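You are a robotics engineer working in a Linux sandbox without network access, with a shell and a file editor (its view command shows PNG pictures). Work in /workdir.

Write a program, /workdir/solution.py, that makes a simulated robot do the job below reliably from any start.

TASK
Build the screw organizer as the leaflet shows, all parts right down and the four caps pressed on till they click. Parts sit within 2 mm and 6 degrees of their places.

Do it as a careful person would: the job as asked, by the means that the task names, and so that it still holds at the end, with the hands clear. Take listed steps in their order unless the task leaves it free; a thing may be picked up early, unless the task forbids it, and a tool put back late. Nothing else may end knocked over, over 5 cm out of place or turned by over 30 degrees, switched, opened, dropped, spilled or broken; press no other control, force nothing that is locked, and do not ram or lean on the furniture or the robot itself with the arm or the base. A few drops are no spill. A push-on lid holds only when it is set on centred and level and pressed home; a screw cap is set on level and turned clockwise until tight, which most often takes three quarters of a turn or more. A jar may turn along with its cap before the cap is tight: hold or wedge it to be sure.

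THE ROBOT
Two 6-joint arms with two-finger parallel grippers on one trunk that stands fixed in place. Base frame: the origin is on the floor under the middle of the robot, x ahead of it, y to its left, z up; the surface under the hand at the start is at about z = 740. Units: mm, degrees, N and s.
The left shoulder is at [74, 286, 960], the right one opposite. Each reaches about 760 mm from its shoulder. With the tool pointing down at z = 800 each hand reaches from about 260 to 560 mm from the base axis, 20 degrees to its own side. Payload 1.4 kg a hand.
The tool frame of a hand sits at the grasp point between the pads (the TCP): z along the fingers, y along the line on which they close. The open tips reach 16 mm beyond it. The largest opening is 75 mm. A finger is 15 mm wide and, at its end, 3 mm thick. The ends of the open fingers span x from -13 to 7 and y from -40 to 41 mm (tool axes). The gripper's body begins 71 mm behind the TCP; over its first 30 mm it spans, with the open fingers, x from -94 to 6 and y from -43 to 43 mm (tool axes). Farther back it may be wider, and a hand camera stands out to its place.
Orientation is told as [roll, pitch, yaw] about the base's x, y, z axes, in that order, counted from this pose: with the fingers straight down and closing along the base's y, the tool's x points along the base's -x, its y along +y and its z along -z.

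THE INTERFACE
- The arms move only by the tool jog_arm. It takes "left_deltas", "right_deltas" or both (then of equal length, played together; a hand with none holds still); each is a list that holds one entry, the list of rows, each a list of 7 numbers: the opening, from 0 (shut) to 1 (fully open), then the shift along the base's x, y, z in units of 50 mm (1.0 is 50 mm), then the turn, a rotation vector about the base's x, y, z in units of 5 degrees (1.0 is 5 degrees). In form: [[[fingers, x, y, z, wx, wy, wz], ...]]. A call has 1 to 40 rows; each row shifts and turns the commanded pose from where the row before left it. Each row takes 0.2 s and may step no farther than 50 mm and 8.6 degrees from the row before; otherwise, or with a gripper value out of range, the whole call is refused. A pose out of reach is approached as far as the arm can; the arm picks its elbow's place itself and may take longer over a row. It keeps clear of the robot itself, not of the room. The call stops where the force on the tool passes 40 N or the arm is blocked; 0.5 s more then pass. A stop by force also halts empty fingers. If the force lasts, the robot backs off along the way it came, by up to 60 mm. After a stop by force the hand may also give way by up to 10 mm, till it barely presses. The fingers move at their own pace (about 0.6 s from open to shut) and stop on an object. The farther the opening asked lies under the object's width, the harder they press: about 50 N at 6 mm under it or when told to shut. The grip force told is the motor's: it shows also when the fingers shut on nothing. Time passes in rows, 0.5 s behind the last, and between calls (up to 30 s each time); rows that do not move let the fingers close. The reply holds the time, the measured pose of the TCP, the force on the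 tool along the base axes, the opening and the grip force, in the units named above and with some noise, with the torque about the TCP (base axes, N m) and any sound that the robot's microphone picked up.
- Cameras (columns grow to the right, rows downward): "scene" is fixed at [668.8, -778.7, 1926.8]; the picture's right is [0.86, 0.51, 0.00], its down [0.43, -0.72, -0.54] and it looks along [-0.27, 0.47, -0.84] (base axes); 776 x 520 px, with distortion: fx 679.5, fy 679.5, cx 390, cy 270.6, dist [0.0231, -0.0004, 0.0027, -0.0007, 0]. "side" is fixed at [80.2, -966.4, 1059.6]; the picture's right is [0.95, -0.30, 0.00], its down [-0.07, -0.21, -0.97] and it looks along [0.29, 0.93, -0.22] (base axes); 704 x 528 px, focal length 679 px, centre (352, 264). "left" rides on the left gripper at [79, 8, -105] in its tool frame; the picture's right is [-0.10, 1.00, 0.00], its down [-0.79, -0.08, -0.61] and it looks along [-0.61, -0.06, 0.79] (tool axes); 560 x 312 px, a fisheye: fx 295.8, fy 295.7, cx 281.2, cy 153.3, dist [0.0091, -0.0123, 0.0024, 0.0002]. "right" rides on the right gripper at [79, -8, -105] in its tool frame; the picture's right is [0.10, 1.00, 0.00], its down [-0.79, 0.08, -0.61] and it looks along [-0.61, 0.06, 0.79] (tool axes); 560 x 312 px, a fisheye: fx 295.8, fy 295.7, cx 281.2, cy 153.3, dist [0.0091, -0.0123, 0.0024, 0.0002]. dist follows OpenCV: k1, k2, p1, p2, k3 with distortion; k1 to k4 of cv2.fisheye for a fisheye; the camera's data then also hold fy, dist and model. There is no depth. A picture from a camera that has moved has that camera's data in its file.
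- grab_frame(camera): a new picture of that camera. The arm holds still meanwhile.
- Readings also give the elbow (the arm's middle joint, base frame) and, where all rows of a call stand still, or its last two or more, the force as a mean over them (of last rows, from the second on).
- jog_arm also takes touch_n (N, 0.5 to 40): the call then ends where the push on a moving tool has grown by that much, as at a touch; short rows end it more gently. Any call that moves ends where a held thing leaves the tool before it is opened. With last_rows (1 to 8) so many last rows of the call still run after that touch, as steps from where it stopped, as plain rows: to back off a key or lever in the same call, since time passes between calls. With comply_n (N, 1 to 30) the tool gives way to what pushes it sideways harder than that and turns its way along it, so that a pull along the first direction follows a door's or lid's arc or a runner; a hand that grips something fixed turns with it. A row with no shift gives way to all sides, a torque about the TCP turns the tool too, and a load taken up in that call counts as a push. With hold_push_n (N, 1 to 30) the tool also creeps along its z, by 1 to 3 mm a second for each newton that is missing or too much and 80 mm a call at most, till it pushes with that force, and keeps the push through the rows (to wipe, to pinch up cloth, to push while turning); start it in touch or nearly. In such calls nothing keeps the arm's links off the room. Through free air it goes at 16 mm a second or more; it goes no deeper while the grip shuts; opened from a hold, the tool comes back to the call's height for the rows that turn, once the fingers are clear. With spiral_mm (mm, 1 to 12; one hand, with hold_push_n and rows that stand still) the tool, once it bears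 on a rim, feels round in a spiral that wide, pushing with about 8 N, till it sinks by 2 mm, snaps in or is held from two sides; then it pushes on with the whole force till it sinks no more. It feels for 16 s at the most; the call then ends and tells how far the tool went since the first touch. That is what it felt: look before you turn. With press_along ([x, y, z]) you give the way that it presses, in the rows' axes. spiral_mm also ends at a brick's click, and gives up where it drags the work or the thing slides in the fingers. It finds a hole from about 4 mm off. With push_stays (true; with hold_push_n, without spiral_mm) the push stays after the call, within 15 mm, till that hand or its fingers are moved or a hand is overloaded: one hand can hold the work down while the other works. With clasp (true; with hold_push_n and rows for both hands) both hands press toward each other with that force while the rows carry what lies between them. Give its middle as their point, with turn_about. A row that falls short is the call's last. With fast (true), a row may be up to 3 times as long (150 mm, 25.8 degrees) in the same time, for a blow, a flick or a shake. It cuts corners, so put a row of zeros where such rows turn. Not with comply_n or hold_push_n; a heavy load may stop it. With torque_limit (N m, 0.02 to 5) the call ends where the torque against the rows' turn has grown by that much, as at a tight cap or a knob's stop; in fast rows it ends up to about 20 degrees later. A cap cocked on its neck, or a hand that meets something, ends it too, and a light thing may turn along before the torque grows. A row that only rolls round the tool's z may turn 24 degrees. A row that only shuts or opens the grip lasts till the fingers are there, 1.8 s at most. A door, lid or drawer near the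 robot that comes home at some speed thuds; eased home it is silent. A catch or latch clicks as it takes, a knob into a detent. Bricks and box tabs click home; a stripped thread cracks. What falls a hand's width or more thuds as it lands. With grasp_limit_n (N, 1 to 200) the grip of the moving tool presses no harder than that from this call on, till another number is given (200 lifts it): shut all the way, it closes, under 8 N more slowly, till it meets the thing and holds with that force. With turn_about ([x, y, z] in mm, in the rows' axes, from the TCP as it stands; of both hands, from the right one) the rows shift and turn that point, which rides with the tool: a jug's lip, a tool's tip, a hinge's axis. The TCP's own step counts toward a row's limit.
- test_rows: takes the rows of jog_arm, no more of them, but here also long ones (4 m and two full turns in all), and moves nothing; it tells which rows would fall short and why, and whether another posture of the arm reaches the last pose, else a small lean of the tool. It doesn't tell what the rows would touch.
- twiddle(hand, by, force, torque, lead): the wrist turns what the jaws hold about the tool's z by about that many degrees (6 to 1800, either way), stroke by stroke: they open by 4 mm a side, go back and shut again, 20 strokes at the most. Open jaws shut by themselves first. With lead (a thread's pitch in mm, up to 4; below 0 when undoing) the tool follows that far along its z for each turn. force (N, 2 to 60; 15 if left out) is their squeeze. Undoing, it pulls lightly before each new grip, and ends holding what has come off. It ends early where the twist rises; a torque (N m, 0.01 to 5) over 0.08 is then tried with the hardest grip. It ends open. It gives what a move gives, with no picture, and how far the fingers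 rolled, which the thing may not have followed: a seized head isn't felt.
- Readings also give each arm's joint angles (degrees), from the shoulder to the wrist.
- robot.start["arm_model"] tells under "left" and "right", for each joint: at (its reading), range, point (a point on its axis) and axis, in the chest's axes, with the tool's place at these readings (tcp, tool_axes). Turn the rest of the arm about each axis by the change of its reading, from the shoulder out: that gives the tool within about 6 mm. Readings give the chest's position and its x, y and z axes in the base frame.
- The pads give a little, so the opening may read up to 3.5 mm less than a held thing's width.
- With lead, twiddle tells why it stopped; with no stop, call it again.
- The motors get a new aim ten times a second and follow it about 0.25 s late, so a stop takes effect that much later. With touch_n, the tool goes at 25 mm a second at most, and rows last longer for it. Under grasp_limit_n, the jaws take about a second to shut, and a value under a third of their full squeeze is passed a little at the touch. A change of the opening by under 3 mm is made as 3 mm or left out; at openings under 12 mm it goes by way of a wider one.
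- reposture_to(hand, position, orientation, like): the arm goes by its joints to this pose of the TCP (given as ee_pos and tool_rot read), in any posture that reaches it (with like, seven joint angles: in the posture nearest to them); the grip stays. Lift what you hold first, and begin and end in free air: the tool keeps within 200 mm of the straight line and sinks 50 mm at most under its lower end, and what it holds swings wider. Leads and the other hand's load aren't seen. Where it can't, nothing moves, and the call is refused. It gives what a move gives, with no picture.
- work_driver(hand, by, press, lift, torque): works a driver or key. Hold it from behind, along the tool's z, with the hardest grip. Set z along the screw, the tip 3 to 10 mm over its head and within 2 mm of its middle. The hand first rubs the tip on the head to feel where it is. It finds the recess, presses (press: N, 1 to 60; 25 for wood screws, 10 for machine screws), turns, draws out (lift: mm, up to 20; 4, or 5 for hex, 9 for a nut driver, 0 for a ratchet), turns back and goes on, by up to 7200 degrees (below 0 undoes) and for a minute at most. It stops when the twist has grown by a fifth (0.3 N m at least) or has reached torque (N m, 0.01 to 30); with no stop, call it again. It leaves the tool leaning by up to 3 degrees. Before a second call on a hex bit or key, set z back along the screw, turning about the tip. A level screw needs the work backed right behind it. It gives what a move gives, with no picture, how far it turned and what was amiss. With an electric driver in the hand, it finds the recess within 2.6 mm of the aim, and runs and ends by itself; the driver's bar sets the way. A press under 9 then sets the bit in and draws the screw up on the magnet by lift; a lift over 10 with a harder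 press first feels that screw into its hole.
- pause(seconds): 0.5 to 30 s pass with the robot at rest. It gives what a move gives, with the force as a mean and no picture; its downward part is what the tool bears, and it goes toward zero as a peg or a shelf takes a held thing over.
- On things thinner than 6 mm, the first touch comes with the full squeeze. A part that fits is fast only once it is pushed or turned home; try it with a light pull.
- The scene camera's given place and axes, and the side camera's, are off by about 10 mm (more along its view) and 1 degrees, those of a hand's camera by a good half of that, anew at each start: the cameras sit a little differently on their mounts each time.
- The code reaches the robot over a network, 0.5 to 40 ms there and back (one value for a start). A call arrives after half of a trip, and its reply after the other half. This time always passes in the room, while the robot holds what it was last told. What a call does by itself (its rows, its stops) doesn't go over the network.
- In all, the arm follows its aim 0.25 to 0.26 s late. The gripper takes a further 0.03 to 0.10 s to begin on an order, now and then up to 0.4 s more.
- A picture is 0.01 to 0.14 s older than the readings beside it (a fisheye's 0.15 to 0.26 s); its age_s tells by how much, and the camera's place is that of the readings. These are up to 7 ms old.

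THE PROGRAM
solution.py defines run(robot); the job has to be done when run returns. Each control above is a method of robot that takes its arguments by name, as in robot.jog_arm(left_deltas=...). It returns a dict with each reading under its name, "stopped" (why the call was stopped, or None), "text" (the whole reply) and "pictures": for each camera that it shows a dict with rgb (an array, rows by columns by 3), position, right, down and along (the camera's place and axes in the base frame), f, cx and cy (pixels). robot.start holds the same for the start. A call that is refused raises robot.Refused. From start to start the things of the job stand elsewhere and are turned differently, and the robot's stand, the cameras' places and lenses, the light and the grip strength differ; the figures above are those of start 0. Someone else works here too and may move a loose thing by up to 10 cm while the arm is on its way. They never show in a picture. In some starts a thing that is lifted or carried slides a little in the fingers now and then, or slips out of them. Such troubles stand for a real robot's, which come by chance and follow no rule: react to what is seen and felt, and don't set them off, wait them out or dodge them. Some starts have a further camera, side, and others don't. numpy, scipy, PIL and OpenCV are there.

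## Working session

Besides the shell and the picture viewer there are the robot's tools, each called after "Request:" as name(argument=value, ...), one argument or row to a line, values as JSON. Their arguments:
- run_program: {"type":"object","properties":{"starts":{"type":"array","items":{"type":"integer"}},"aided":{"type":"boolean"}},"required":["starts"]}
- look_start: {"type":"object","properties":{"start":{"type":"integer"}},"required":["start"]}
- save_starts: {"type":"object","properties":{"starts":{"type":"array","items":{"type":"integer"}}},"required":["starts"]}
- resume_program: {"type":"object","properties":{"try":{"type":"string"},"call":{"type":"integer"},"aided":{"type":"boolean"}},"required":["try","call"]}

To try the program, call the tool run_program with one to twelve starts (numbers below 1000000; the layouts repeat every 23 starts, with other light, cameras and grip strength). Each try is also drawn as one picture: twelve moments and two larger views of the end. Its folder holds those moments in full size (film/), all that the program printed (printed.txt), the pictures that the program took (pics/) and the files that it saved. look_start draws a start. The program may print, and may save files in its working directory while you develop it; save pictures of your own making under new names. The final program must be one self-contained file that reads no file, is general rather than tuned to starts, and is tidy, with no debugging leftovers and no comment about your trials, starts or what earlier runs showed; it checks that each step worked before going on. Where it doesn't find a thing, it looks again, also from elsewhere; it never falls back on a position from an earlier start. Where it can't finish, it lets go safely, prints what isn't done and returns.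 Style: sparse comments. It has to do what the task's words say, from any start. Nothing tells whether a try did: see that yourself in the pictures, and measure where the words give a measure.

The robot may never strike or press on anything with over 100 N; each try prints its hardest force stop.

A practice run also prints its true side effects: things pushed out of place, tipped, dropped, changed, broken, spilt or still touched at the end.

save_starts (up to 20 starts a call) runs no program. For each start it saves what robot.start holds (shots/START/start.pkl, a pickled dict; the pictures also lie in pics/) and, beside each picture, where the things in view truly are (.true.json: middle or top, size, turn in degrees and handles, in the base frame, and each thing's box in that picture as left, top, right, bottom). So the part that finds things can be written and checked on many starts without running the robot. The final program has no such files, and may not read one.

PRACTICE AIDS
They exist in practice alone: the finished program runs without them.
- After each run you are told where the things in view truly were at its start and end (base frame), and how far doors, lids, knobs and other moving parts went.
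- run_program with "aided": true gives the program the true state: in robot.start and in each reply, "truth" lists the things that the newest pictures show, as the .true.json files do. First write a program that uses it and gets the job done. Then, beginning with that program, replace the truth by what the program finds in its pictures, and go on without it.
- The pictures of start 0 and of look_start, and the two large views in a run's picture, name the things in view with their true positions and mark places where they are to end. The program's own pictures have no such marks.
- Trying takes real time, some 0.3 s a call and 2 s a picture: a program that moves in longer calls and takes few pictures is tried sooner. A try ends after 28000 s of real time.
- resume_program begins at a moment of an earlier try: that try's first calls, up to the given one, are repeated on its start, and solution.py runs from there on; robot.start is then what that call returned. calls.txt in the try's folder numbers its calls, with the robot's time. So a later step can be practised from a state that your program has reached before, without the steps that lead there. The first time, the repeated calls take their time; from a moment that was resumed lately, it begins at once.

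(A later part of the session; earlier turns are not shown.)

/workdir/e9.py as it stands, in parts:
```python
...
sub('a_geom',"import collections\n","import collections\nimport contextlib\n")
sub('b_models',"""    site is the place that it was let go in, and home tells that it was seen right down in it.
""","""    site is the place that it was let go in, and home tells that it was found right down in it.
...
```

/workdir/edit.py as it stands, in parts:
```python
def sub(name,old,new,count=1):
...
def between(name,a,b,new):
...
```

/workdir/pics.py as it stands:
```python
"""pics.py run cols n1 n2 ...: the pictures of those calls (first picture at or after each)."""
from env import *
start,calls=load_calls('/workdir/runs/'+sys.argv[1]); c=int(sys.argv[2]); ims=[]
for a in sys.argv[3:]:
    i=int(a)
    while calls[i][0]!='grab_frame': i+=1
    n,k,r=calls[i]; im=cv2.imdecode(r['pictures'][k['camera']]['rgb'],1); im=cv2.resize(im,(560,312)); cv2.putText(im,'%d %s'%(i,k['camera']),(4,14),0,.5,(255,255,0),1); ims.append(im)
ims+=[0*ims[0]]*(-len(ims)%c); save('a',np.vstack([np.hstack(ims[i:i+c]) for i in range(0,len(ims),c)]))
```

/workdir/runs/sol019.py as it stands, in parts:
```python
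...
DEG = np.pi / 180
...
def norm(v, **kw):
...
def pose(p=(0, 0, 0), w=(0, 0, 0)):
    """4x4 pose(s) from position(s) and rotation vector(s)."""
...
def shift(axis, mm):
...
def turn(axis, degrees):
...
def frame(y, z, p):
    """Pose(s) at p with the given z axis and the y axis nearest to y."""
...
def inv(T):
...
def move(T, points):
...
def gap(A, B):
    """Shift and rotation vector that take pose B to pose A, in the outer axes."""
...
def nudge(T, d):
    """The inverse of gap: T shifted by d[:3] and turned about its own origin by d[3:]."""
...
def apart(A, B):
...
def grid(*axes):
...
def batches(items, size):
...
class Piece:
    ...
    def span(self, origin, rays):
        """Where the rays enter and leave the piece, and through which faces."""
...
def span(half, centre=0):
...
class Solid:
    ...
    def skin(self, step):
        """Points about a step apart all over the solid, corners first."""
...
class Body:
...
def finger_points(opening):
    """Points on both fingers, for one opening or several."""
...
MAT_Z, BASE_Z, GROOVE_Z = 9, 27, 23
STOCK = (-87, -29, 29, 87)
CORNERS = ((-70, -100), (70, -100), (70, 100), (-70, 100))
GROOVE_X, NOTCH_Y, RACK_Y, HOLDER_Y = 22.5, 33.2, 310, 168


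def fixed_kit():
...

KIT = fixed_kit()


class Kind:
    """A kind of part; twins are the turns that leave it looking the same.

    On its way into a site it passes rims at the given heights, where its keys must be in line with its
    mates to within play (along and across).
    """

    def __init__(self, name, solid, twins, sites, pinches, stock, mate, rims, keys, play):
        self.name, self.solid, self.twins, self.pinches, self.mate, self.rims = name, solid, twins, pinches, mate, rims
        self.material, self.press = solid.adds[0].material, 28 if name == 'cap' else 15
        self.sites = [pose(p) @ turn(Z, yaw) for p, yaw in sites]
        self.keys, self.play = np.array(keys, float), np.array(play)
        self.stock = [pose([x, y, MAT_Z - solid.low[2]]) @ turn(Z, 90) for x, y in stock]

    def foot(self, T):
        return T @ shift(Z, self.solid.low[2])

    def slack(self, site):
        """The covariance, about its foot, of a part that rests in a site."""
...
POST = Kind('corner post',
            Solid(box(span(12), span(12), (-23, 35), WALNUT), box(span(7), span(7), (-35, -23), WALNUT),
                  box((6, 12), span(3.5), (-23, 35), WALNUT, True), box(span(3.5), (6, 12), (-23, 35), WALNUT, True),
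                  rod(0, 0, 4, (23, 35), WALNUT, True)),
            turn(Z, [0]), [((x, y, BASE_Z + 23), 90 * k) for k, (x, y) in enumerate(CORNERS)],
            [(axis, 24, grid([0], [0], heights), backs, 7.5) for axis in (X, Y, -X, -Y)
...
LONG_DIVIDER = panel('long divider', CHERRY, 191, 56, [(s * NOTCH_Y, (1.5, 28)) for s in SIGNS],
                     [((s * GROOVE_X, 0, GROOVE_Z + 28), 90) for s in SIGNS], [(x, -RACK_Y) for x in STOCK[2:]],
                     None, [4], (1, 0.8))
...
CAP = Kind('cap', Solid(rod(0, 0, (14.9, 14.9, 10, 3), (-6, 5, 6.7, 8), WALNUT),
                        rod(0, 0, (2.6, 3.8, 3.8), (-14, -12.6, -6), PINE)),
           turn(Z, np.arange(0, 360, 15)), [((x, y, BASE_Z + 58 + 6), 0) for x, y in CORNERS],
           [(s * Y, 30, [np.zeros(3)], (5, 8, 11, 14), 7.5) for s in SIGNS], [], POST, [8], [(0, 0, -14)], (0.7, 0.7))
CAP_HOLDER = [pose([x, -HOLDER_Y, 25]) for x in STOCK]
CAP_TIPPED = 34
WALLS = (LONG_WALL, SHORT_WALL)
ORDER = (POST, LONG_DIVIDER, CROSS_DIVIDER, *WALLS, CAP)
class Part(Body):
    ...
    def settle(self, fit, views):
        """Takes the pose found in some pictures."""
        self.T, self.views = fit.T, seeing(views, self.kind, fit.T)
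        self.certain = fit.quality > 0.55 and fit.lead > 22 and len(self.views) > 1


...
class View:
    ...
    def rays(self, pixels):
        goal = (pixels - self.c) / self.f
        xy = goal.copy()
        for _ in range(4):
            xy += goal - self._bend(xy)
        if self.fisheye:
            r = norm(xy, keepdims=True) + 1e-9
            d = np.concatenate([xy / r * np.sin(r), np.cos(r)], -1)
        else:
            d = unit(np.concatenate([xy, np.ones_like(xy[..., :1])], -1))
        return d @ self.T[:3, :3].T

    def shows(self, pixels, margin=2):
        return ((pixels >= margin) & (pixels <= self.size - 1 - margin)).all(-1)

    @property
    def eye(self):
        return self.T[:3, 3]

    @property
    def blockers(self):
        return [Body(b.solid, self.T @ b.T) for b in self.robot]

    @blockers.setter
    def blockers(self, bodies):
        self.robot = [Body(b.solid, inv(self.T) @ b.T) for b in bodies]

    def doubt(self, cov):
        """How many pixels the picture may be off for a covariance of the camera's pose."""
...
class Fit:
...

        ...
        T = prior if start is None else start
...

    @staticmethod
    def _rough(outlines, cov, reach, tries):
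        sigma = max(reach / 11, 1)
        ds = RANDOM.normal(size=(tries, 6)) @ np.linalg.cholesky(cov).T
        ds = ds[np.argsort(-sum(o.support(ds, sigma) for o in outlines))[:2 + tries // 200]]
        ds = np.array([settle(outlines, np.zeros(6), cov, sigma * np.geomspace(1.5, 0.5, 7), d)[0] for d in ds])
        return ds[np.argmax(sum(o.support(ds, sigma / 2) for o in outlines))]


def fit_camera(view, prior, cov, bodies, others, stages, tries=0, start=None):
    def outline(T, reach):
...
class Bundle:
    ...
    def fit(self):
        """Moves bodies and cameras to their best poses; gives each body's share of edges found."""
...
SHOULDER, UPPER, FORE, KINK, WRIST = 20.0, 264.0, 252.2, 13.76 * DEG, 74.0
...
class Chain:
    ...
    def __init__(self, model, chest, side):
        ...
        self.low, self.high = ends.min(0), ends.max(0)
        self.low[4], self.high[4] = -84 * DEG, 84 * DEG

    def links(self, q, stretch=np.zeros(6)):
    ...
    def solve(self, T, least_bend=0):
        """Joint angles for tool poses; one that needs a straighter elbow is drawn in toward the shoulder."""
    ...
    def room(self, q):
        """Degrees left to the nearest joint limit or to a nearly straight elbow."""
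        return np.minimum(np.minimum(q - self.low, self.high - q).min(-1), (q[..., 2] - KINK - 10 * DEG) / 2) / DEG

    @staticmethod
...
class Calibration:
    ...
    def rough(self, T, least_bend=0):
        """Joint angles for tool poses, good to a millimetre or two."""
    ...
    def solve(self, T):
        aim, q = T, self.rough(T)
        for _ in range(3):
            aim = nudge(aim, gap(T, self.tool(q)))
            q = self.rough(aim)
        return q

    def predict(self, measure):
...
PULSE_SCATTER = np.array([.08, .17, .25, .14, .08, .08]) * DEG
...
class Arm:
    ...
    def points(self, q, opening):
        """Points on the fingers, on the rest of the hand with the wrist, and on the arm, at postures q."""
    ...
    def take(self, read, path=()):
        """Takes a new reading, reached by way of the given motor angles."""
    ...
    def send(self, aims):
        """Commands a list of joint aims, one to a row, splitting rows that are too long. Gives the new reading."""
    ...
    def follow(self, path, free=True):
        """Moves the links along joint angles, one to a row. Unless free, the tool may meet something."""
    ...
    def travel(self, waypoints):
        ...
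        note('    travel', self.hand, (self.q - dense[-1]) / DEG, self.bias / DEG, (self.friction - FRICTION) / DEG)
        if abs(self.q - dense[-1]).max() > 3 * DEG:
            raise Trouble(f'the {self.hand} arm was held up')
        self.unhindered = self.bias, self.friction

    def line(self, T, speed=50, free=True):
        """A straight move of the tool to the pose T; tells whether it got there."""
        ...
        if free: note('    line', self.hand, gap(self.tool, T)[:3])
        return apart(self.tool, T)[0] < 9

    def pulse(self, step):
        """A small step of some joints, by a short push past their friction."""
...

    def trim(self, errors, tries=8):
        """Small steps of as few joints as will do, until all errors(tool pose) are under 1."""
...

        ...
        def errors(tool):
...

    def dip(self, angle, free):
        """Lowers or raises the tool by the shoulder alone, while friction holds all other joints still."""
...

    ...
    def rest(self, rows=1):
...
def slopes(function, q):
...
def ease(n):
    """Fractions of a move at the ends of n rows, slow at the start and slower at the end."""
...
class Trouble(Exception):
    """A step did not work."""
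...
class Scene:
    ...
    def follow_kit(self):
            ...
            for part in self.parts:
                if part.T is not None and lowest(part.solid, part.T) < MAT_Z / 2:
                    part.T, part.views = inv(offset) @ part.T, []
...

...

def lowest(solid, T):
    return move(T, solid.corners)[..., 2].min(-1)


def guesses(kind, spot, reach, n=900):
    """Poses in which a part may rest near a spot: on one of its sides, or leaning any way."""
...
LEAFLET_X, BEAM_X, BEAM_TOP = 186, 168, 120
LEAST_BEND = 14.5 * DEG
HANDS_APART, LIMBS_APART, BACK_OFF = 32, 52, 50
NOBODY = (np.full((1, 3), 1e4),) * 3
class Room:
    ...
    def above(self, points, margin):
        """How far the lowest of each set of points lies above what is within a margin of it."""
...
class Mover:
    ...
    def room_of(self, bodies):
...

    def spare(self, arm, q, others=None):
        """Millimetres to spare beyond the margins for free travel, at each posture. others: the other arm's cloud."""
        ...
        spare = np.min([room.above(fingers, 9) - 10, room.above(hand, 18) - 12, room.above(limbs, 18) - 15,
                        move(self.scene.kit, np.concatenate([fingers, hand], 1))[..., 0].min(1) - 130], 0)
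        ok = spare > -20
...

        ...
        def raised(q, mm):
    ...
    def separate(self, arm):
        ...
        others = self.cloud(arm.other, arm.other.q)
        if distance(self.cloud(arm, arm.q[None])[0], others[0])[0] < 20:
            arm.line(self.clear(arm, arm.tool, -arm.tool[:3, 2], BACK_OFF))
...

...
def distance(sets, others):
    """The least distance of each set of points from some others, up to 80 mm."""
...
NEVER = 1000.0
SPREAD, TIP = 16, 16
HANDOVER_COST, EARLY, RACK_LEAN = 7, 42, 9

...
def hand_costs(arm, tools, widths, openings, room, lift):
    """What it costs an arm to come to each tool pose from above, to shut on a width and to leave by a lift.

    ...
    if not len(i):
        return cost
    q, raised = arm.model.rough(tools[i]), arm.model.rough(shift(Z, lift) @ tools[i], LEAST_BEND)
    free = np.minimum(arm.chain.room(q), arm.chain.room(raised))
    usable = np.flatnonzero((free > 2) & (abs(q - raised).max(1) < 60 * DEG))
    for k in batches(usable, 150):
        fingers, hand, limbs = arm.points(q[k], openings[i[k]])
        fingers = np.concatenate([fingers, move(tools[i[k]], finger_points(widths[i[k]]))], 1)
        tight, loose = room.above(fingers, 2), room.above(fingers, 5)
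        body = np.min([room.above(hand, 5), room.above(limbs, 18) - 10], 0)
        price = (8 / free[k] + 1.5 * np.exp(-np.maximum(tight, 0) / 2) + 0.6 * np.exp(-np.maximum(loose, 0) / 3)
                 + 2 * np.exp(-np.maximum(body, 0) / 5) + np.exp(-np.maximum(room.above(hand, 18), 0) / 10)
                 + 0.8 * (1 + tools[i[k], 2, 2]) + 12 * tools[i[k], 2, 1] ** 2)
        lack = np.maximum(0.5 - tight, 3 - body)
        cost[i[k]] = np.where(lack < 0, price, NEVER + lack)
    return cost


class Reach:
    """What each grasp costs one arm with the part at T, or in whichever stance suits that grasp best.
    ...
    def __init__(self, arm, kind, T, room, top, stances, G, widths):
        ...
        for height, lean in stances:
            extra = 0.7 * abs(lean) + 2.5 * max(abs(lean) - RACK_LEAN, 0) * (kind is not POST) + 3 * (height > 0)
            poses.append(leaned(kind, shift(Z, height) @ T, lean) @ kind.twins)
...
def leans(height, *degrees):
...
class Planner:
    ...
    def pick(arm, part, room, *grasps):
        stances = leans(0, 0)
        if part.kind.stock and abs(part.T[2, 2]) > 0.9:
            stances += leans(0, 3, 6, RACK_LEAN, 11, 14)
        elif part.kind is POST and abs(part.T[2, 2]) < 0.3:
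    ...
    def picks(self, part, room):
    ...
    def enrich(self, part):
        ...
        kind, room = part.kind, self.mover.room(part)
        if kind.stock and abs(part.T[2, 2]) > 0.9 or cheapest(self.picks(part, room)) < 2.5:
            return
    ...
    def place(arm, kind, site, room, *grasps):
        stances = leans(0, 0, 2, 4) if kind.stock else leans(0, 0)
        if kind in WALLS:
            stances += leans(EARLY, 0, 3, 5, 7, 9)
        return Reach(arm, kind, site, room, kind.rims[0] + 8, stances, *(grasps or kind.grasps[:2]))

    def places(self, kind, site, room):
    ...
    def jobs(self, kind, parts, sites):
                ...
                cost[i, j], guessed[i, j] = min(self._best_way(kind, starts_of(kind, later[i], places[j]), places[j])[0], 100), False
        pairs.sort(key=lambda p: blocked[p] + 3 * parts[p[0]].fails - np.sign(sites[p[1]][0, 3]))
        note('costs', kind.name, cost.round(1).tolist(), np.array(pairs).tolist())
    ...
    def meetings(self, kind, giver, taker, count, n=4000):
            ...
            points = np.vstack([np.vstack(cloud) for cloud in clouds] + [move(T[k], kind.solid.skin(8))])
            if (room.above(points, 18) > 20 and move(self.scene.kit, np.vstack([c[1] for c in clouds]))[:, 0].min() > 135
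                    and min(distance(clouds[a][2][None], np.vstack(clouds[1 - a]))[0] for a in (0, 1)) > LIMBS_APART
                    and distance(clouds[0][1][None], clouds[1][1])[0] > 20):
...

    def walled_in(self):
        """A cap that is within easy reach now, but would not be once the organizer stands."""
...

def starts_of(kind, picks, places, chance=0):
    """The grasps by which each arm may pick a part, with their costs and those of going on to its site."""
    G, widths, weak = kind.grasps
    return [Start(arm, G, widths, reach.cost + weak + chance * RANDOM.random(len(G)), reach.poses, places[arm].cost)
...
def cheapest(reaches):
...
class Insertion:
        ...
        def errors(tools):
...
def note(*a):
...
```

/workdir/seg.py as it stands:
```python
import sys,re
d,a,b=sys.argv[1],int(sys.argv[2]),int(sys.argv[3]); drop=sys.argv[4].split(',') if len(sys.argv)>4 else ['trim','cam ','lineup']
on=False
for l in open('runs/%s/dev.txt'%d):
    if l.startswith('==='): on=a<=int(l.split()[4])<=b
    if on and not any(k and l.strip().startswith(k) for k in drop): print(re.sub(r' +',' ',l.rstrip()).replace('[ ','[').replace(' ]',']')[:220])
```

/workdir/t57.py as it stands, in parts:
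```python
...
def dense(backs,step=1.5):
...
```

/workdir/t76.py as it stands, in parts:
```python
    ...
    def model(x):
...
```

```bash
cd /workdir; python summ.py 019_start111 | cut -c1-200 | head -8; python seg.py 019_start111 0 300 "trim,cam ,lineup,travel,line ,sweep" | cut -c1-200 | head -100
```

```text
## runs/019_start111
0 c27 t74 r311 corner post l T10 D 0:3.4 P 4>-0.1 F 0.1 -0.5 -0.1 -0.0 -0.2 -0.4 
1 c68 t160 r689 corner post lr T32 D 0:6.7 P 4>-0.0 F 1.3 0.9 -0.2 -0.4 0.4 -0.5 
2 c152 t290 r1231 corner post lr T0 D  P  F  the corner post is not where it was
2 c162 t330 r1346 corner post l T0 D 0:5.2 P 4>0.1 F 0.4 -0.5 0.1 -0.0 0.1 -0.1 
3 c192 t383 r1518 corner post lr T4 D  P  F  the left hand has met something
3 c209 t413 r1585 corner post lr T30 D 0:4.0 P 4>0.1 F 0.3 0.3 -0.1 -0.2 -0.3 -0.1 
4 c289 t520 r1958 long divider r T34 D 0:3.5 P 4>-0.4 F 0.2 -0.5 -0.2 0.1 -0.5 -0.1 
=== step 0 call 27 t 73.5 real 311 cpu 53
kit [0.08 0.1 -0. -0. -0. -0.01] q 0.82 n 599
costs corner post [[0.9, 7.9, 1.5, 0.6], [9.8, 10.0, 14.4, 10.1], [1.2, 2.7, 9.6, 1.4], [8.6, 8.9, 10.1, 8.9]] [[0, 2], [3, 1], [1, 0], [2, 3]]
holds corner post 1.3 [('left', [0.0, 0.0, 8.0], [-0.38, 0.0, -0.92])]
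 sight [-0.67 0.36 0.67 0.42 0.18 -0.06] q 0.84 n 127
 sight [0.12 -0.63 0.07 0.68 -0.17 -0.33] q 0.84 n 150
 closed 23.5 24.0 [-0.79 0. 0.84 0. -0.14 0.]
 regrip [0.49 -0.25 -0.39 -0.03 -0.11 0.43] q 0.78 n 79 grip [-0.3 -0.25 0.45 -0.03 -0.25 0.43]
holds corner post -4.5 [('left', [0.0, -0.0, 8.0], [-0.38, 0.0, -0.93])]
 watcher [0.54 0.56 0.6 0.64] 40 own 0.78
 regrip [0.34 0.35 -0.29 0.01 0.45 0.03] q 0.77 n 142 grip [0.04 0.1 0.17 -0.02 0.21 0.46]
 bundle [0.77] [0.01 0.04 0.15 0.08 0.15 0.68]
 bundle [0.73] [0.03 0.08 0.12 0.04 0.3 0.65]
 bundle [0.73] [0.04 0.07 0.21 -0.16 0.41 0.57]
 bundle [0.77] [-0.08 0.03 0.43 0.08 0.93 0.93]
 DIP corner post 0 0 felt 3.5 seen 3.4 [-0.1 -0.01 -3.42] [0. 0.]
 bundle [0.78] [-0.19 0.01 0.29 0.3 1.16 1.1]
 PRESS 4 felt -1.3 seen -0.1 [0.97 -0.24 6.96] False
 LOCATE home [0.13 -0.45 -0.08 -0.01 -0.25 -0.42] q 0.84 n 193 s 268 free [0.18 -0.51 -0.09 -0.11 -0.33 -0.62] q 0.84 n 193 s 267
 FINAL [0.13 -0.45 -0.08 -0.01 -0.25 -0.42]
=== step 1 call 68 t 159.8 real 689 cpu 89
kit [0.08 -0.02 -0. 0. 0. -0.02] q 0.81 n 1029
costs corner post [[9.7, 9.9, 10.0], [1.4, 2.7, 1.6], [8.6, 8.8, 8.9]] [[2, 1], [0, 0], [1, 2]]
holds corner post 8.8 [('left', [5.0, 0.0, -9.0], [-0.71, 0.0, 0.71]), ('right', [0.0, 4.0, 26.0], [0.0, -0.61, -0.79])]
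 sight [0.12 0.36 0.18 -0.15 -0.04 -0.] q 0.58 n 54
 sight [-0.05 -0.47 0.85 -0.18 0.28 -0.78] q 0.50 n 77
 closed 23.7 24.0 [-0.37 0. -0.5 0. 0.15 0.]
 regrip [1.82 0.34 1.76 -2.04 0.32 -0.29] q 0.46 n 52 grip [1.45 0.34 1.26 -2.04 0.47 -0.29]
holds corner post 8.2 [('left', [5.0, -0.0, -11.0], [-0.71, 0.0, 0.7]), ('right', [0.0, 4.0, 26.0], [0.0, -0.61, -0.79])]
 meet [-0.46 -0.47 0.06 0.34 -1.89 -0.08] q 0.62 n 45
 meet [-0.2 0.1 0.33 0.13 -0.1 -0.08] q 0.62 n 54
 closed 23.5 24.0 [0.08 0. 1.21 0. 0.05 0.]
 regrip [0.15 0.42 0.12 -0.35 -0.44 -0.9] q 0.52 n 63 grip [0.23 0.42 1.32 -0.35 -0.39 -0.9]
holds corner post -4.5 [('right', [-0.0, 5.0, 27.0], [0.0, -0.6, -0.8])]
 watcher [0.54 0.58 0.59 0.61] 40 own 0.76
 regrip [1.97 0.22 0.93 -1.09 2.39 -0.79] q 0.57 n 179 grip [2.19 0.64 2.26 -1.46 2. -1.68]
 bundle [0.57] [1.61 0.15 2.48 -0.76 1.76 -0.46]
 bundle [0.61] [1.89 0.17 2.45 0.18 1.24 -0.24]
 bundle [0.58] [1.98 0.26 2.37 0.33 0.95 -0.28]
 bundle [0.58] [2. 0.24 2.36 0.39 1.02 -0.25]
 bundle [0.58] [1.99 0.26 2.35 0.28 1.07 -0.32]
 bundle [0.59] [2.07 0.21 2.34 0.61 0.86 -0.05]
 bundle [0.73] [1.79 0.21 2.47 -0.33 1.45 -0.56]
 DIP corner post 0 0 felt 6.7 seen 6.7 [-1.01 1.98 -6.74] [0. 0.]
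 bundle [0.76] [1.65 0.23 2.65 -0.01 1.46 -0.46]
 PRESS 4 felt -0.6 seen -0.0 [1.7 1.42 7.67] False
 LOCATE home [1.29 0.88 -0.24 -0.37 0.44 -0.52] q 0.70 n 167 s 152 free [1.47 1.09 -0.24 0. 0.01 -0.13] q 0.71 n 167 s 158
 FINAL [1.29 0.88 -0.24 -0.37 0.44 -0.52]
=== step 2 call 152 t 289.5 real 1231 cpu 121
kit [0.01 -0.05 -0. -0. 0. -0.01] q 0.80 n 755
costs corner post [[9.7, 10.0], [1.5, 1.7]] [[0, 0], [1, 1]]
holds corner post 9.7 [('left', [11.0, 0.0, -24.0], [-0.92, 0.0, 0.38]), ('right', [0.0, 0.0, 20.0], [0.38, 0.0, -0.92])]
 sight [4.89 8.57 0.21 1.01 2.35 12.93] q 0.18 n 26
TROUBLE the corner post is not where it was
kit [0. -0.04 -0. -0. 0. -0.01] q 0.81 n 911
inspect corner post [168.63 316.52 60.09] q 0.34 n 53 lead 6
inspect corner post [205.41 328.68 30.97] q 0.21 n 118 lead 0
inspect corner post [235.96 329.23 11.89] q 0.77 n 248 lead 52
=== step 2 call 162 t 330.1 real 1346 cpu 149
kit [0.03 -0.04 -0. -0. 0. -0.01] q 0.81 n 926
costs corner post [[11.3, 11.5], [1.5, 1.7]] [[1, 1], [0, 0]]
holds corner post 1.5 [('left', [-5.0, 0.0, 34.0], [0.71, 0.0, -0.71])]
 sight [0.25 0.14 0.22 0.16 0.14 0.36] q 0.80 n 88
 sight [0.17 0.05 -0.07 0.02 0.21 -0.32] q 0.77 n 94
 closed 23.5 24.0 [-0.94 0. -0.21 0. 0.13 0.]
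 regrip [-0.04 0.46 -0.85 0.02 -0.44 -0.08] q 0.74 n 75 grip [-0.98 0.46 -1.06 0.02 -0.31 -0.08]
holds corner post -4.5 [('left', [-5.0, -0.0, 33.0], [0.7, 0.0, -0.71])]
 watcher [0.51 0.59 0.63 0.67] 40 own 0.92
 regrip [0.78 0.04 -1.08 0.01 0.7 0.14] q 0.81 n 176 grip [-0.2 0.5 -2.14 0.03 0.39 0.06]
 bundle [0.81] [-0.36 0.5 -1.99 0.04 0.38 0.02]
 bundle [0.81] [-0.28 0.58 -1.47 0.01 0.33 -0.17]
 bundle [0.77] [-0.3 0.63 -1.73 -0.02 0.32 -0.07]
 DIP corner post 0 0 felt 5.4 seen 5.2 [0.07 -0.09 -5.24] [0. 0.]
 bundle [0.81] [-0.3 0.69 -1.98 0.05 0.26 0.09]
 PRESS 4 felt -0.4 seen 0.1 [1. -0.03 7.99] False
 LOCATE home [0.43 -0.49 0.1 -0.03 0.15 -0.05] q 0.79 n 225 s 170 free [0.4 -0.65 0.17 -0.3 0.18 -0.17] q 0.80 n 228 s 171
 FINAL [0.43 -0.49 0.1 -0.03 0.15 -0.05]
=== step 3 call 192 t 383.4 real 1518 cpu 159
kit [0.06 -0.03 -0. -0. 0. -0.02] q 0.80 n 868
costs corner post [[10.9]] [[0, 0]]
holds corner post 11.4 [('left', [16.0, 0.0, -30.0], [-0.78, 0.0, 0.63]), ('right', [-2.0, 0.0, 15.0], [0.26, 0.0, -0.97])]
 sight [0.67 -2.1 0.37 -0.05 0.3 -0.47] q 0.71 n 59
 sight [0. 0. 0. 0. 0. 0.] q 0.00 n 0
TROUBLE the left hand has met something
kit [0.03 -0.04 0. 0. 0. -0.01] q 0.81 n 968
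inspect corner post [237.29 329.54 11.84] q 0.71 n 44 lead 12
inspect corner post [236.39 329.45 11.92] q 0.75 n 144 lead 44
=== step 3 call 209 t 412.7 real 1585 cpu 172
kit [0.03 -0.03 -0. -0. 0. -0.01] q 0.81 n 980
costs corner post [[10.8]] [[0, 0]]
holds corner post 11.4 [('left', [17.0, 0.0, -30.0], [-0.78, 0.0, 0.63]), ('right', [-2.0, 0.0, 15.0], [0.26, 0.0, -0.97])]
 sight [-3.38 -1.49 -4.66 0.06 1.44 -0.19] q 0.73 n 52
 sight [0. 0. 0. -0. 0. -0.] q 0.00 n 0
 closed 23.3 24.0 [-0.33 0. 0.3 0. 0.4 0.]
 regrip [-4.1 1.02 -1.76 -0.75 -1.57 -1.59] q 0.64 n 39 grip [-4.44 1.02 -1.46 -0.74 -1.17 -1.6]
holds corner post 8.0 [('left', [14.0, -0.0, -32.0], [-0.79, 0.0, 0.62]), ('right', [-3.0, 0.0, 14.0], [0.38, 0.0, -0.92])]
 meet [-1.69 0.21 0.12 -0.1 0.07 0.78] q 0.67 n 31
 meet [0.5 -0.73 0.18 0.14 -0. 0.15] q 0.62 n 40
 closed 23.5 24.0 [0.81 0. -0.1 0. -0.11 0.]
 regrip [-0.83 0.46 0.44 -0.53 0.91 -0.44] q 0.51 n 26 grip [-0.03 0.46 0.34 -0.53 0.79 -0.44]
```

```bash
cd /workdir; sed -n '1,/^=== step/p' runs/019_start111/dev.txt | grep -v "cam \|travel" | cut -c1-200; python jj.py 019_start111 27 152 | grep pic | tr '\n' ' '; python pics.py 019_start111 3 70 74 80 84 88 150 151 154 157
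```

```text
kit [ 0.02 -0.   -0.   -0.    0.   -0.  ] q 0.78 n 831
sweep left [ 4.19 27.19 91.84 75.86 18.4   7.27] err [ 0.06  0.32 -0.38  0.02 -0.07  0.08] q 0.76 n 872 True
sweep left [ -15.22   45.9    69.66   38.96   14.81 -110.04] err [ 0.25 -0.33  0.31  0.19  0.25 -0.03] q 0.84 n 439 True
sweep left [  14.84   50.69   69.04   42.14   31.64 -109.31] err [ 0.18  0.16 -0.46  0.08 -0.09  0.41] q 0.78 n 673 True
sweep left [ -11.79   45.29   71.33   54.9    31.74 -101.84] err [ 0.04 -0.39  1.33 -1.02  0.17 -0.08] q 0.87 n 332 True
sweep right [12.99 32.33 90.81 76.56  6.96 40.66] err [ 0.17 -0.17 -0.27 -0.05 -0.16  0.13] q 0.75 n 618 True
sweep right [-18.42  62.14  53.38  62.95 -50.5   95.7 ] err [ 0.08 -0.32  0.42  0.    0.37 -0.04] q 0.77 n 805 True
sweep right [-16.56  62.81  48.6   60.49 -31.74 103.32] err [-0.03  0.23 -0.21  0.12 -0.13  0.16] q 0.75 n 850 True
sweep right [  0.91  51.26  53.36  62.9  -25.88 110.32] err [-0.05 -0.42  0.44 -0.09 -0.13  0.03] q 0.74 n 660 True
cap [-142. -172.    5.] v 37 q 0.77 n 369 s 161 lead 42
corner post [ -30. -168.   17.] v 33 q 0.00 n 165 s -165 lead 36
cap [ -30. -168.   17.] v 61 q 0.85 n 297 s 167 lead 57
cap [ 130. -168.   17.] v 38 q 0.83 n 222 s 111 lead 37
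corner post [-158.  240.   30.] v 71 q 0.83 n 271 s 264 lead 64
cap [-158.  240.   30.] v 51 q 0.42 n 246 s -44 lead 4
corner post [158. 296.   5.] v 46 q 0.83 n 174 s 214 lead 12
cap [158. 296.   5.] v 24 q 0.30 n 141 s -5 lead 0
corner post [134. 180.  30.] v 43 q 0.82 n 158 s 174 lead 37
cap [134. 180.  30.] v 27 q 0.44 n 146 s -24 lead 1
corner post [  30. -168.   17.] v 22 q 0.00 n 103 s -103 lead 26
cap [  30. -168.   17.] v 43 q 0.82 n 253 s 121 lead 38
corner post [-62. 408.  50.] v 49 q 0.38 n 156 s -21 lead 6
corner post [-54. 424.  50.] v 49 q 0.39 n 161 s -13 lead 13
corner post [-74. 396.  50.] v 49 q 0.34 n 153 s -34 lead 2
corner post [-74. 372.  17.] v 49 q 0.40 n 161 s -8 lead 22
corner post [-54. 440.  50.] v 50 q 0.33 n 159 s -35 lead 2
corner post [-26. 440.  30.] v 40 q 0.24 n 61 s -15 lead 1
corner post [-74. 356.  30.] v 47 q 0.61 n 177 s 127 lead 61
corner post [138. 440.  50.] v 24 q 0.33 n 35 s -4 lead 2
corner post [154. 440.  50.] v 25 q 0.39 n 32 s 0 lead 6
inspect corner post [161.29 294.29  12.08] q 0.83 n 268 lead 47
=== step 0 call 27 t 73.5 real 311 cpu 53
27 pic scene 29 pic left 31 pic left 35 pic left 38 pic left 39 pic right 47 pic left 48 pic right 53 pic left 54 pic right 56 pic left 57 pic right 60 pic left 61 pic right 66 pic left 67 pic right 68 pic scene 70 pic left 73 pic left 79 pic left 84 pic right 86 pic right 92 pic right 96 pic right 97 pic left 105 pic right 106 pic left 113 pic right 114 pic left 121 pic right 122 pic left 129 pic right 130 pic left 137 pic right 138 pic left 140 pic right 141 pic left 144 pic right 145 pic left 150 pic right 151 pic left 
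```

View /workdir/v/a.png

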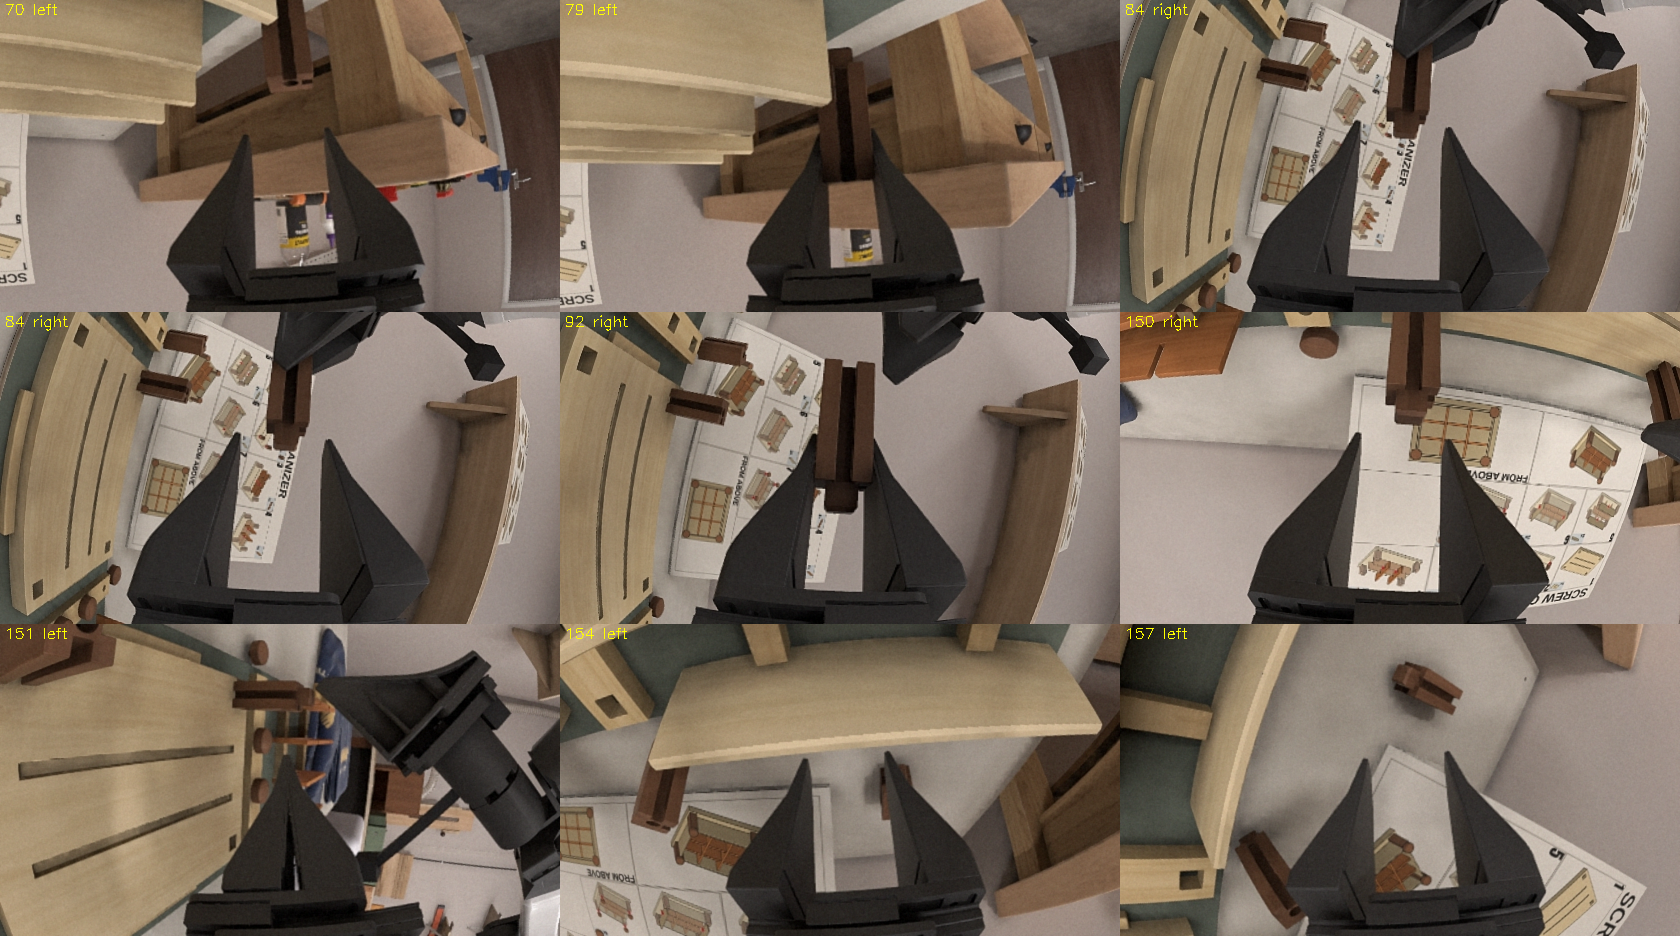

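```bash
cd /workdir; cat edit.py; cat > e12.py <<'E'
from edit import *
# ---- arm
sub('d_arm', "        self.low[4], self.high[4] = -84 * DEG, 84 * DEG\n",
 "        self.low[2], self.low[4], self.high[4] = KINK + 10.5 * DEG, -84 * DEG, 84 * DEG\n")
sub('d_arm', "        return np.minimum(np.minimum(q - self.low, self.high - q).min(-1), (q[..., 2] - KINK - 10 * DEG) / 2) / DEG\n",
 "        return np.minimum((q - self.low) * [1, 1, 0.5, 1, 1, 1], self.high - q).min(-1) / DEG\n")
sub('d_arm', """        aim, q = T, self.rough(T)
        for _ in range(3):
            aim = nudge(aim, gap(T, self.tool(q)))
            q = self.rough(aim)
        return q
""", """        aim = T
        for _ in range(4):
            q = self.rough(aim, 13 * DEG)
            aim = nudge(aim, gap(T, self.tool(q)))
        return q
""")
sub('d_arm', "        if abs(self.q - dense[-1]).max() > 3 * DEG:\n", "        if abs(self.q - dense[-1]).max() / DEG > 2.5 + 1 / (dense[-1, 2] - KINK):\n")
between('d_arm', "    def trim(self", "    def dip(self", '''    def trim(self, errors, tries):
        """Small steps of as few joints as will do, until all errors(tool pose) are under 1 or nearly as small as they get."""
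        for count in range(tries):
            error = errors(self.tool)
            worst, options = abs(error).max(), []
            A = slopes(lambda q: errors(self.model.tool(q)), self.q)
            for use in grid(*[(0, 1)] * 6)[1:]:
                step = -np.linalg.solve((A * use).T @ (A * use) + np.eye(6) / DEG ** 2, (A * use).T @ error)
                scatter = norm(A.T) * use * (PULSE_SCATTER + 0.2 * abs(step))
                left = norm(A @ step + error) ** 2
                if left < 0.7 * error @ error:
                    options.append((left + scatter @ scatter, step))
            expected, step = min(options, key=lambda option: option[0], default=(np.inf, None))
            if worst < 1 or step is None or worst < 1.9 and expected > 0.9 * error @ error:
                return count
            if abs(step).max() > 0.9 * DEG:
                self.follow(self.q + np.outer(ease(3), step))
            else:
                self.pulse(step)
            note('   trim', error, step / DEG)
        return tries

    def reach(self, T, speed=50, within=1.0):
        """A straight move that ends within so many millimetres and degrees."""
        if apart(self.tool, T)[0] < 4 or self.line(T, speed):
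            self.trim(lambda tool: gap(tool, T) / np.repeat([within, within * DEG], 3), 4)
        if apart(self.tool, T)[0] > within + 4.5:
            raise Trouble(f'the {self.hand} hand has met something')

    def drag(self, T):
        """Moves to a tool pose against friction, by leading the aim on for as long as the tool stays behind."""
        for _ in range(16):
            d = gap(T, self.tool)
            note('  drag', d / np.repeat([1, DEG], 3), gap(self.chain.tool(self.aim), self.chain.tool(self.read))[:3], self.force, self.opening)
            if norm(d[:3]) < 4 or self.opening < 10:
                break
            d[:3] *= min(10 / norm(d[:3]), 0.7)
            self.take(self.send(self.aim + np.outer([0.4, 0.8, 1, 1], self.model.solve(nudge(self.tool, d)) - self.q)))
        self.rest(4)

''')
sub('d_arm', "        return apart(self.tool, T)[0] < 9\n", "        return apart(self.tool, T)[0] < 6 + 2.5 / (self.q[2] - KINK)\n")
# ---- room
sub('g_room', "LEAST_BEND = 14.5 * DEG\n", "LEAST_BEND, SHOULDER_X = 20 * DEG, 130\n")
between('g_room', "    @staticmethod\n    def cloud", "    def spare(", '''    @staticmethod
    def cloud(arm, q):
        """Points on the fingers, on the hand with its load as that may slide and swing, and on the arm."""
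        fingers, hand, limbs = arm.points(q, arm.gape)
        if arm.part is not None:
            load = np.vstack(move(turn(Y, span(6)) @ arm.grip, arm.part.solid.skin(12)))
            hand = np.concatenate([hand, move(arm.model.tool(q), load) - 6 * Z], -2)
        return fingers, hand, limbs

''')
sub('g_room', "[..., 0].min(1) - 130], 0)", "[..., 0].min(1) - SHOULDER_X], 0)")
sub('g_room', "        if distance(self.cloud(arm, arm.q[None])[0], others[0])[0] < 20:", "        if distance(self.cloud(arm, arm.q[None])[0], np.vstack(others[:2]))[0] < 20:")
# ---- plan
between('h_plan', "    q, raised = arm.model.rough(tools[i]), arm", "    return cost\n\n\nclass Reach", '''    q, raised = arm.model.rough(tools[i]), arm.model.rough(shift(Z, lift) @ tools[i], LEAST_BEND)
    free = np.minimum(arm.chain.room(q), arm.chain.room(raised))
    usable = np.flatnonzero((free > 2) & (abs(q - raised).max(1) < 60 * DEG))
    for k in batches(usable, 150):
        T = tools[i[k]]
        fingers, hand, limbs = arm.points(q[k], openings[i[k]])
        fingers = np.concatenate([fingers, move(T, finger_points(widths[i[k]]))], 1)
        tight, loose = room.above(fingers, 2), room.above(fingers, 5)
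        body = np.min([room.above(hand, 5), room.above(limbs, 18) - 10, move(inv(arm.model.stand), hand)[..., 0].min(1) - SHOULDER_X], 0)
        drawn_in = norm(arm.model.tool(raised[k])[:, :3, 3] - lift * Z - T[:, :3, 3])
        stretch = (np.maximum(45 - (q[k, 2] - KINK) / DEG, 0) / 13) ** 2 + 0.3 * np.maximum(drawn_in - 2, 0)
        price = (8 / free[k] + stretch + 1.5 * np.exp(-np.maximum(tight, 0) / 2) + 0.6 * np.exp(-np.maximum(loose, 0) / 3)
                 + 2 * np.exp(-np.maximum(body, 0) / 5) + np.exp(-np.maximum(room.above(hand, 18), 0) / 10)
                 + 0.8 * (1 + T[:, 2, 2]) + 12 * T[:, 2, 1] ** 2)
        lack = np.maximum(0.5 - tight, 3 - body)
        cost[i[k]] = np.where(lack < 0, price, NEVER + lack)
''')
sub('h_plan', "extra = 0.7 * abs(lean) + 2.5 * max(abs(lean) - RACK_LEAN, 0) * (kind is not POST) + 3 * (height > 0)",
    "extra = 0.5 * abs(lean) + 2.5 * max(abs(lean) - RACK_LEAN, 0) * (kind is not POST) + 3 * (height > 0)")
sub('h_plan', "HANDOVER_COST, EARLY, RACK_LEAN = 7, 42, 9", "HANDOVER_COST, EARLY, RACK_LEAN = 7, 42, 8")
sub('h_plan', "        if part.kind.stock and abs(part.T[2, 2]) > 0.9:\n            stances += leans(0, 3, 6, RACK_LEAN, 11, 14)",
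   "        if part.kind.stock and abs(part.T[2, 2]) > 0.8:\n            stances += leans(0, 2, 4, 6, RACK_LEAN, 11, 14)")
sub('h_plan', "        if kind.stock and abs(part.T[2, 2]) > 0.9 or cheapest", "        if kind.stock and abs(part.T[2, 2]) > 0.95 or cheapest")
sub('h_plan', """        stances = leans(0, 0, 2, 4) if kind.stock else leans(0, 0)
        if kind in WALLS:
""", """        stances = leans(0, 0, 2, 4)[:3 if kind is LONG_DIVIDER else 5 if kind.stock else 1]
        if kind in WALLS and on_base(site):
""")
sub('h_plan', "kind.rims[0] + 8, stances, *(grasps", "kind.rims_at(site)[0] + 8, stances, *(grasps")
sub('h_plan', "        pairs.sort(key=lambda p: blocked[p] + 3 * parts[p[0]].fails - np.sign(sites[p[1]][0, 3]))",
  "        pairs.sort(key=lambda p: blocked[p] + 3 * parts[p[0]].fails - 15 * on_base(parts[p[0]].T) - np.sign(sites[p[1]][0, 3]))")
sub('h_plan', "move(self.scene.kit, np.vstack([c[1] for c in clouds]))[:, 0].min() > 135\n", "move(self.scene.kit, np.vstack([c[1] for c in clouds]))[:, 0].min() > SHOULDER_X + 5\n")
between('h_plan', "    def walled_in(self", "\n\ndef starts_of", '''    def stray_cap(self, haul):
        """A cap that lies in the way of hauling the kit, or is within easy reach now, but not once the organizer stands."""
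        built = KIT + [Body(kind.solid, site) for kind in ORDER for site in kind.sites]
        for cap in self.scene.loose:
            if cap.kind is CAP and cap.fails < 3 and apart(cap.T, np.array(CAP.stores))[0].min() > 8:
                later = cheapest(self.picks(cap, self.mover.room_of(built)))
                in_the_way = haul and on_table(cap) and -135 - haul < cap.T[0, 3] < 0
                if (later > 6 or in_the_way) and cheapest(self.picks(cap, self.mover.room(cap))) < (20 if in_the_way else min(later - 2, 20)):
                    return cap

    def free_store(self, part):
        """The hole or rack slot that is best to put a part in for later."""
        kind, room = part.kind, self.mover.room(part)
        return min(kind.stores, key=lambda store: cheapest(self.places(kind, store, room))
                   - NEVER * min(room.above(move(store, kind.solid.skin(4)), 2) + RACK_DEPTH + 1, 0))

    def haul_grip(self):
        """An arm and a tool pose with a fingertip in each of the base's grooves."""
        tools, width = frame(np.array([X, -X]), -Z, (GROOVE_Z + TIP) * Z), np.full(2, 2.0 * GROOVE_X)
        options = [(cost, arm, tool) for arm in self.scene.arms
                   for cost, tool in zip(hand_costs(arm, shift(Z, 10) @ tools, width, width, self.mover.room(), 30), tools)]
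        return min(options, key=lambda option: option[0])[1:]
''')
# ---- models
sub('b_models', "GROOVE_X, NOTCH_Y, RACK_Y, HOLDER_Y = 22.5, 33.2, 310, 168\n", "GROOVE_X, NOTCH_Y, RACK_Y, HOLDER_Y, RACK_DEPTH = 22.5, 33.2, 310, 168, 13.8\n")
sub('b_models', """        self.stock = [pose([x, y, MAT_Z - solid.low[2]]) @ turn(Z, 90) for x, y in stock]
""", """        self.stock = [pose([x, y, MAT_Z - solid.low[2]]) @ turn(Z, 90) for x, y in stock]
        self.stores = self.stock or [pose([x, -HOLDER_Y, 25]) for x in STOCK] * (name == 'cap')

    def rims_at(self, site):
        return [RACK_DEPTH] if self.stock and not on_base(site) else self.rims
""")
sub('b_models', "CAP_HOLDER = [pose([x, -HOLDER_Y, 25]) for x in STOCK]\n", "")
sub('b_models', "KIT = fixed_kit()\n", '''KIT = fixed_kit()


def on_base(T):
    return abs(T[0, 3]) < 90 and abs(T[1, 3]) < 120


def lowest(solid, T):
    return move(T, solid.corners)[..., 2].min(-1)


def on_table(part):
    return lowest(part.solid, part.T) < MAT_Z / 2
''')
sub('f_find', "def lowest(solid, T):\n    return move(T, solid.corners)[..., 2].min(-1)\n\n\n", "")
sub('e_scene', "part.T is not None and lowest(part.solid, part.T) < MAT_Z / 2:", "part.T is not None and on_table(part):")
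sub('b_models', "        self.certain = fit.quality > 0.55 and fit.lead > 22 and len(self.views) > 1", "        self.certain = fit.quality > (0.55 if self.kind.stock else 0.68) and fit.lead > 22 and len(self.views) > 1")
sub('e_scene', '''    @property
    def loose(self):''', '''    @property
    def done(self):
        return sum(part.home for part in self.parts)

    @property
    def loose(self):''')
E
PYTHONPATH=. python e12.py && python lint.py
```

```text
def sub(name,old,new,count=1):
    p='/workdir/src/'+name+'.py'; s=open(p).read()
    assert s.count(old)>=1,(name,old[:70],'missing'); assert count!=1 or s.count(old)==1,(name,old[:70],s.count(old))
    open(p,'w').write(s.replace(old,new))
def between(name,a,b,new):
    p='/workdir/src/'+name+'.py'; s=open(p).read()
    assert s.count(a)==1,(name,a,s.count(a)); i=s.index(a); j=s.index(b,i+len(a)) if b else len(s)
    open(p,'w').write(s[:i]+new+s[j:])
unused STEPS
attrs never stored ['G', 'HALF', 'SPOTS', 'equations', 'flush', 'format_exc', 'getcwd', 'grab_frame', 'jog_arm', 'neighbors', 'onward', 'process_time', 'reposture_to', 'setter', 'simplices', 'suppress', 'time', 'widths']
attrs never read ['flat', 't']
```

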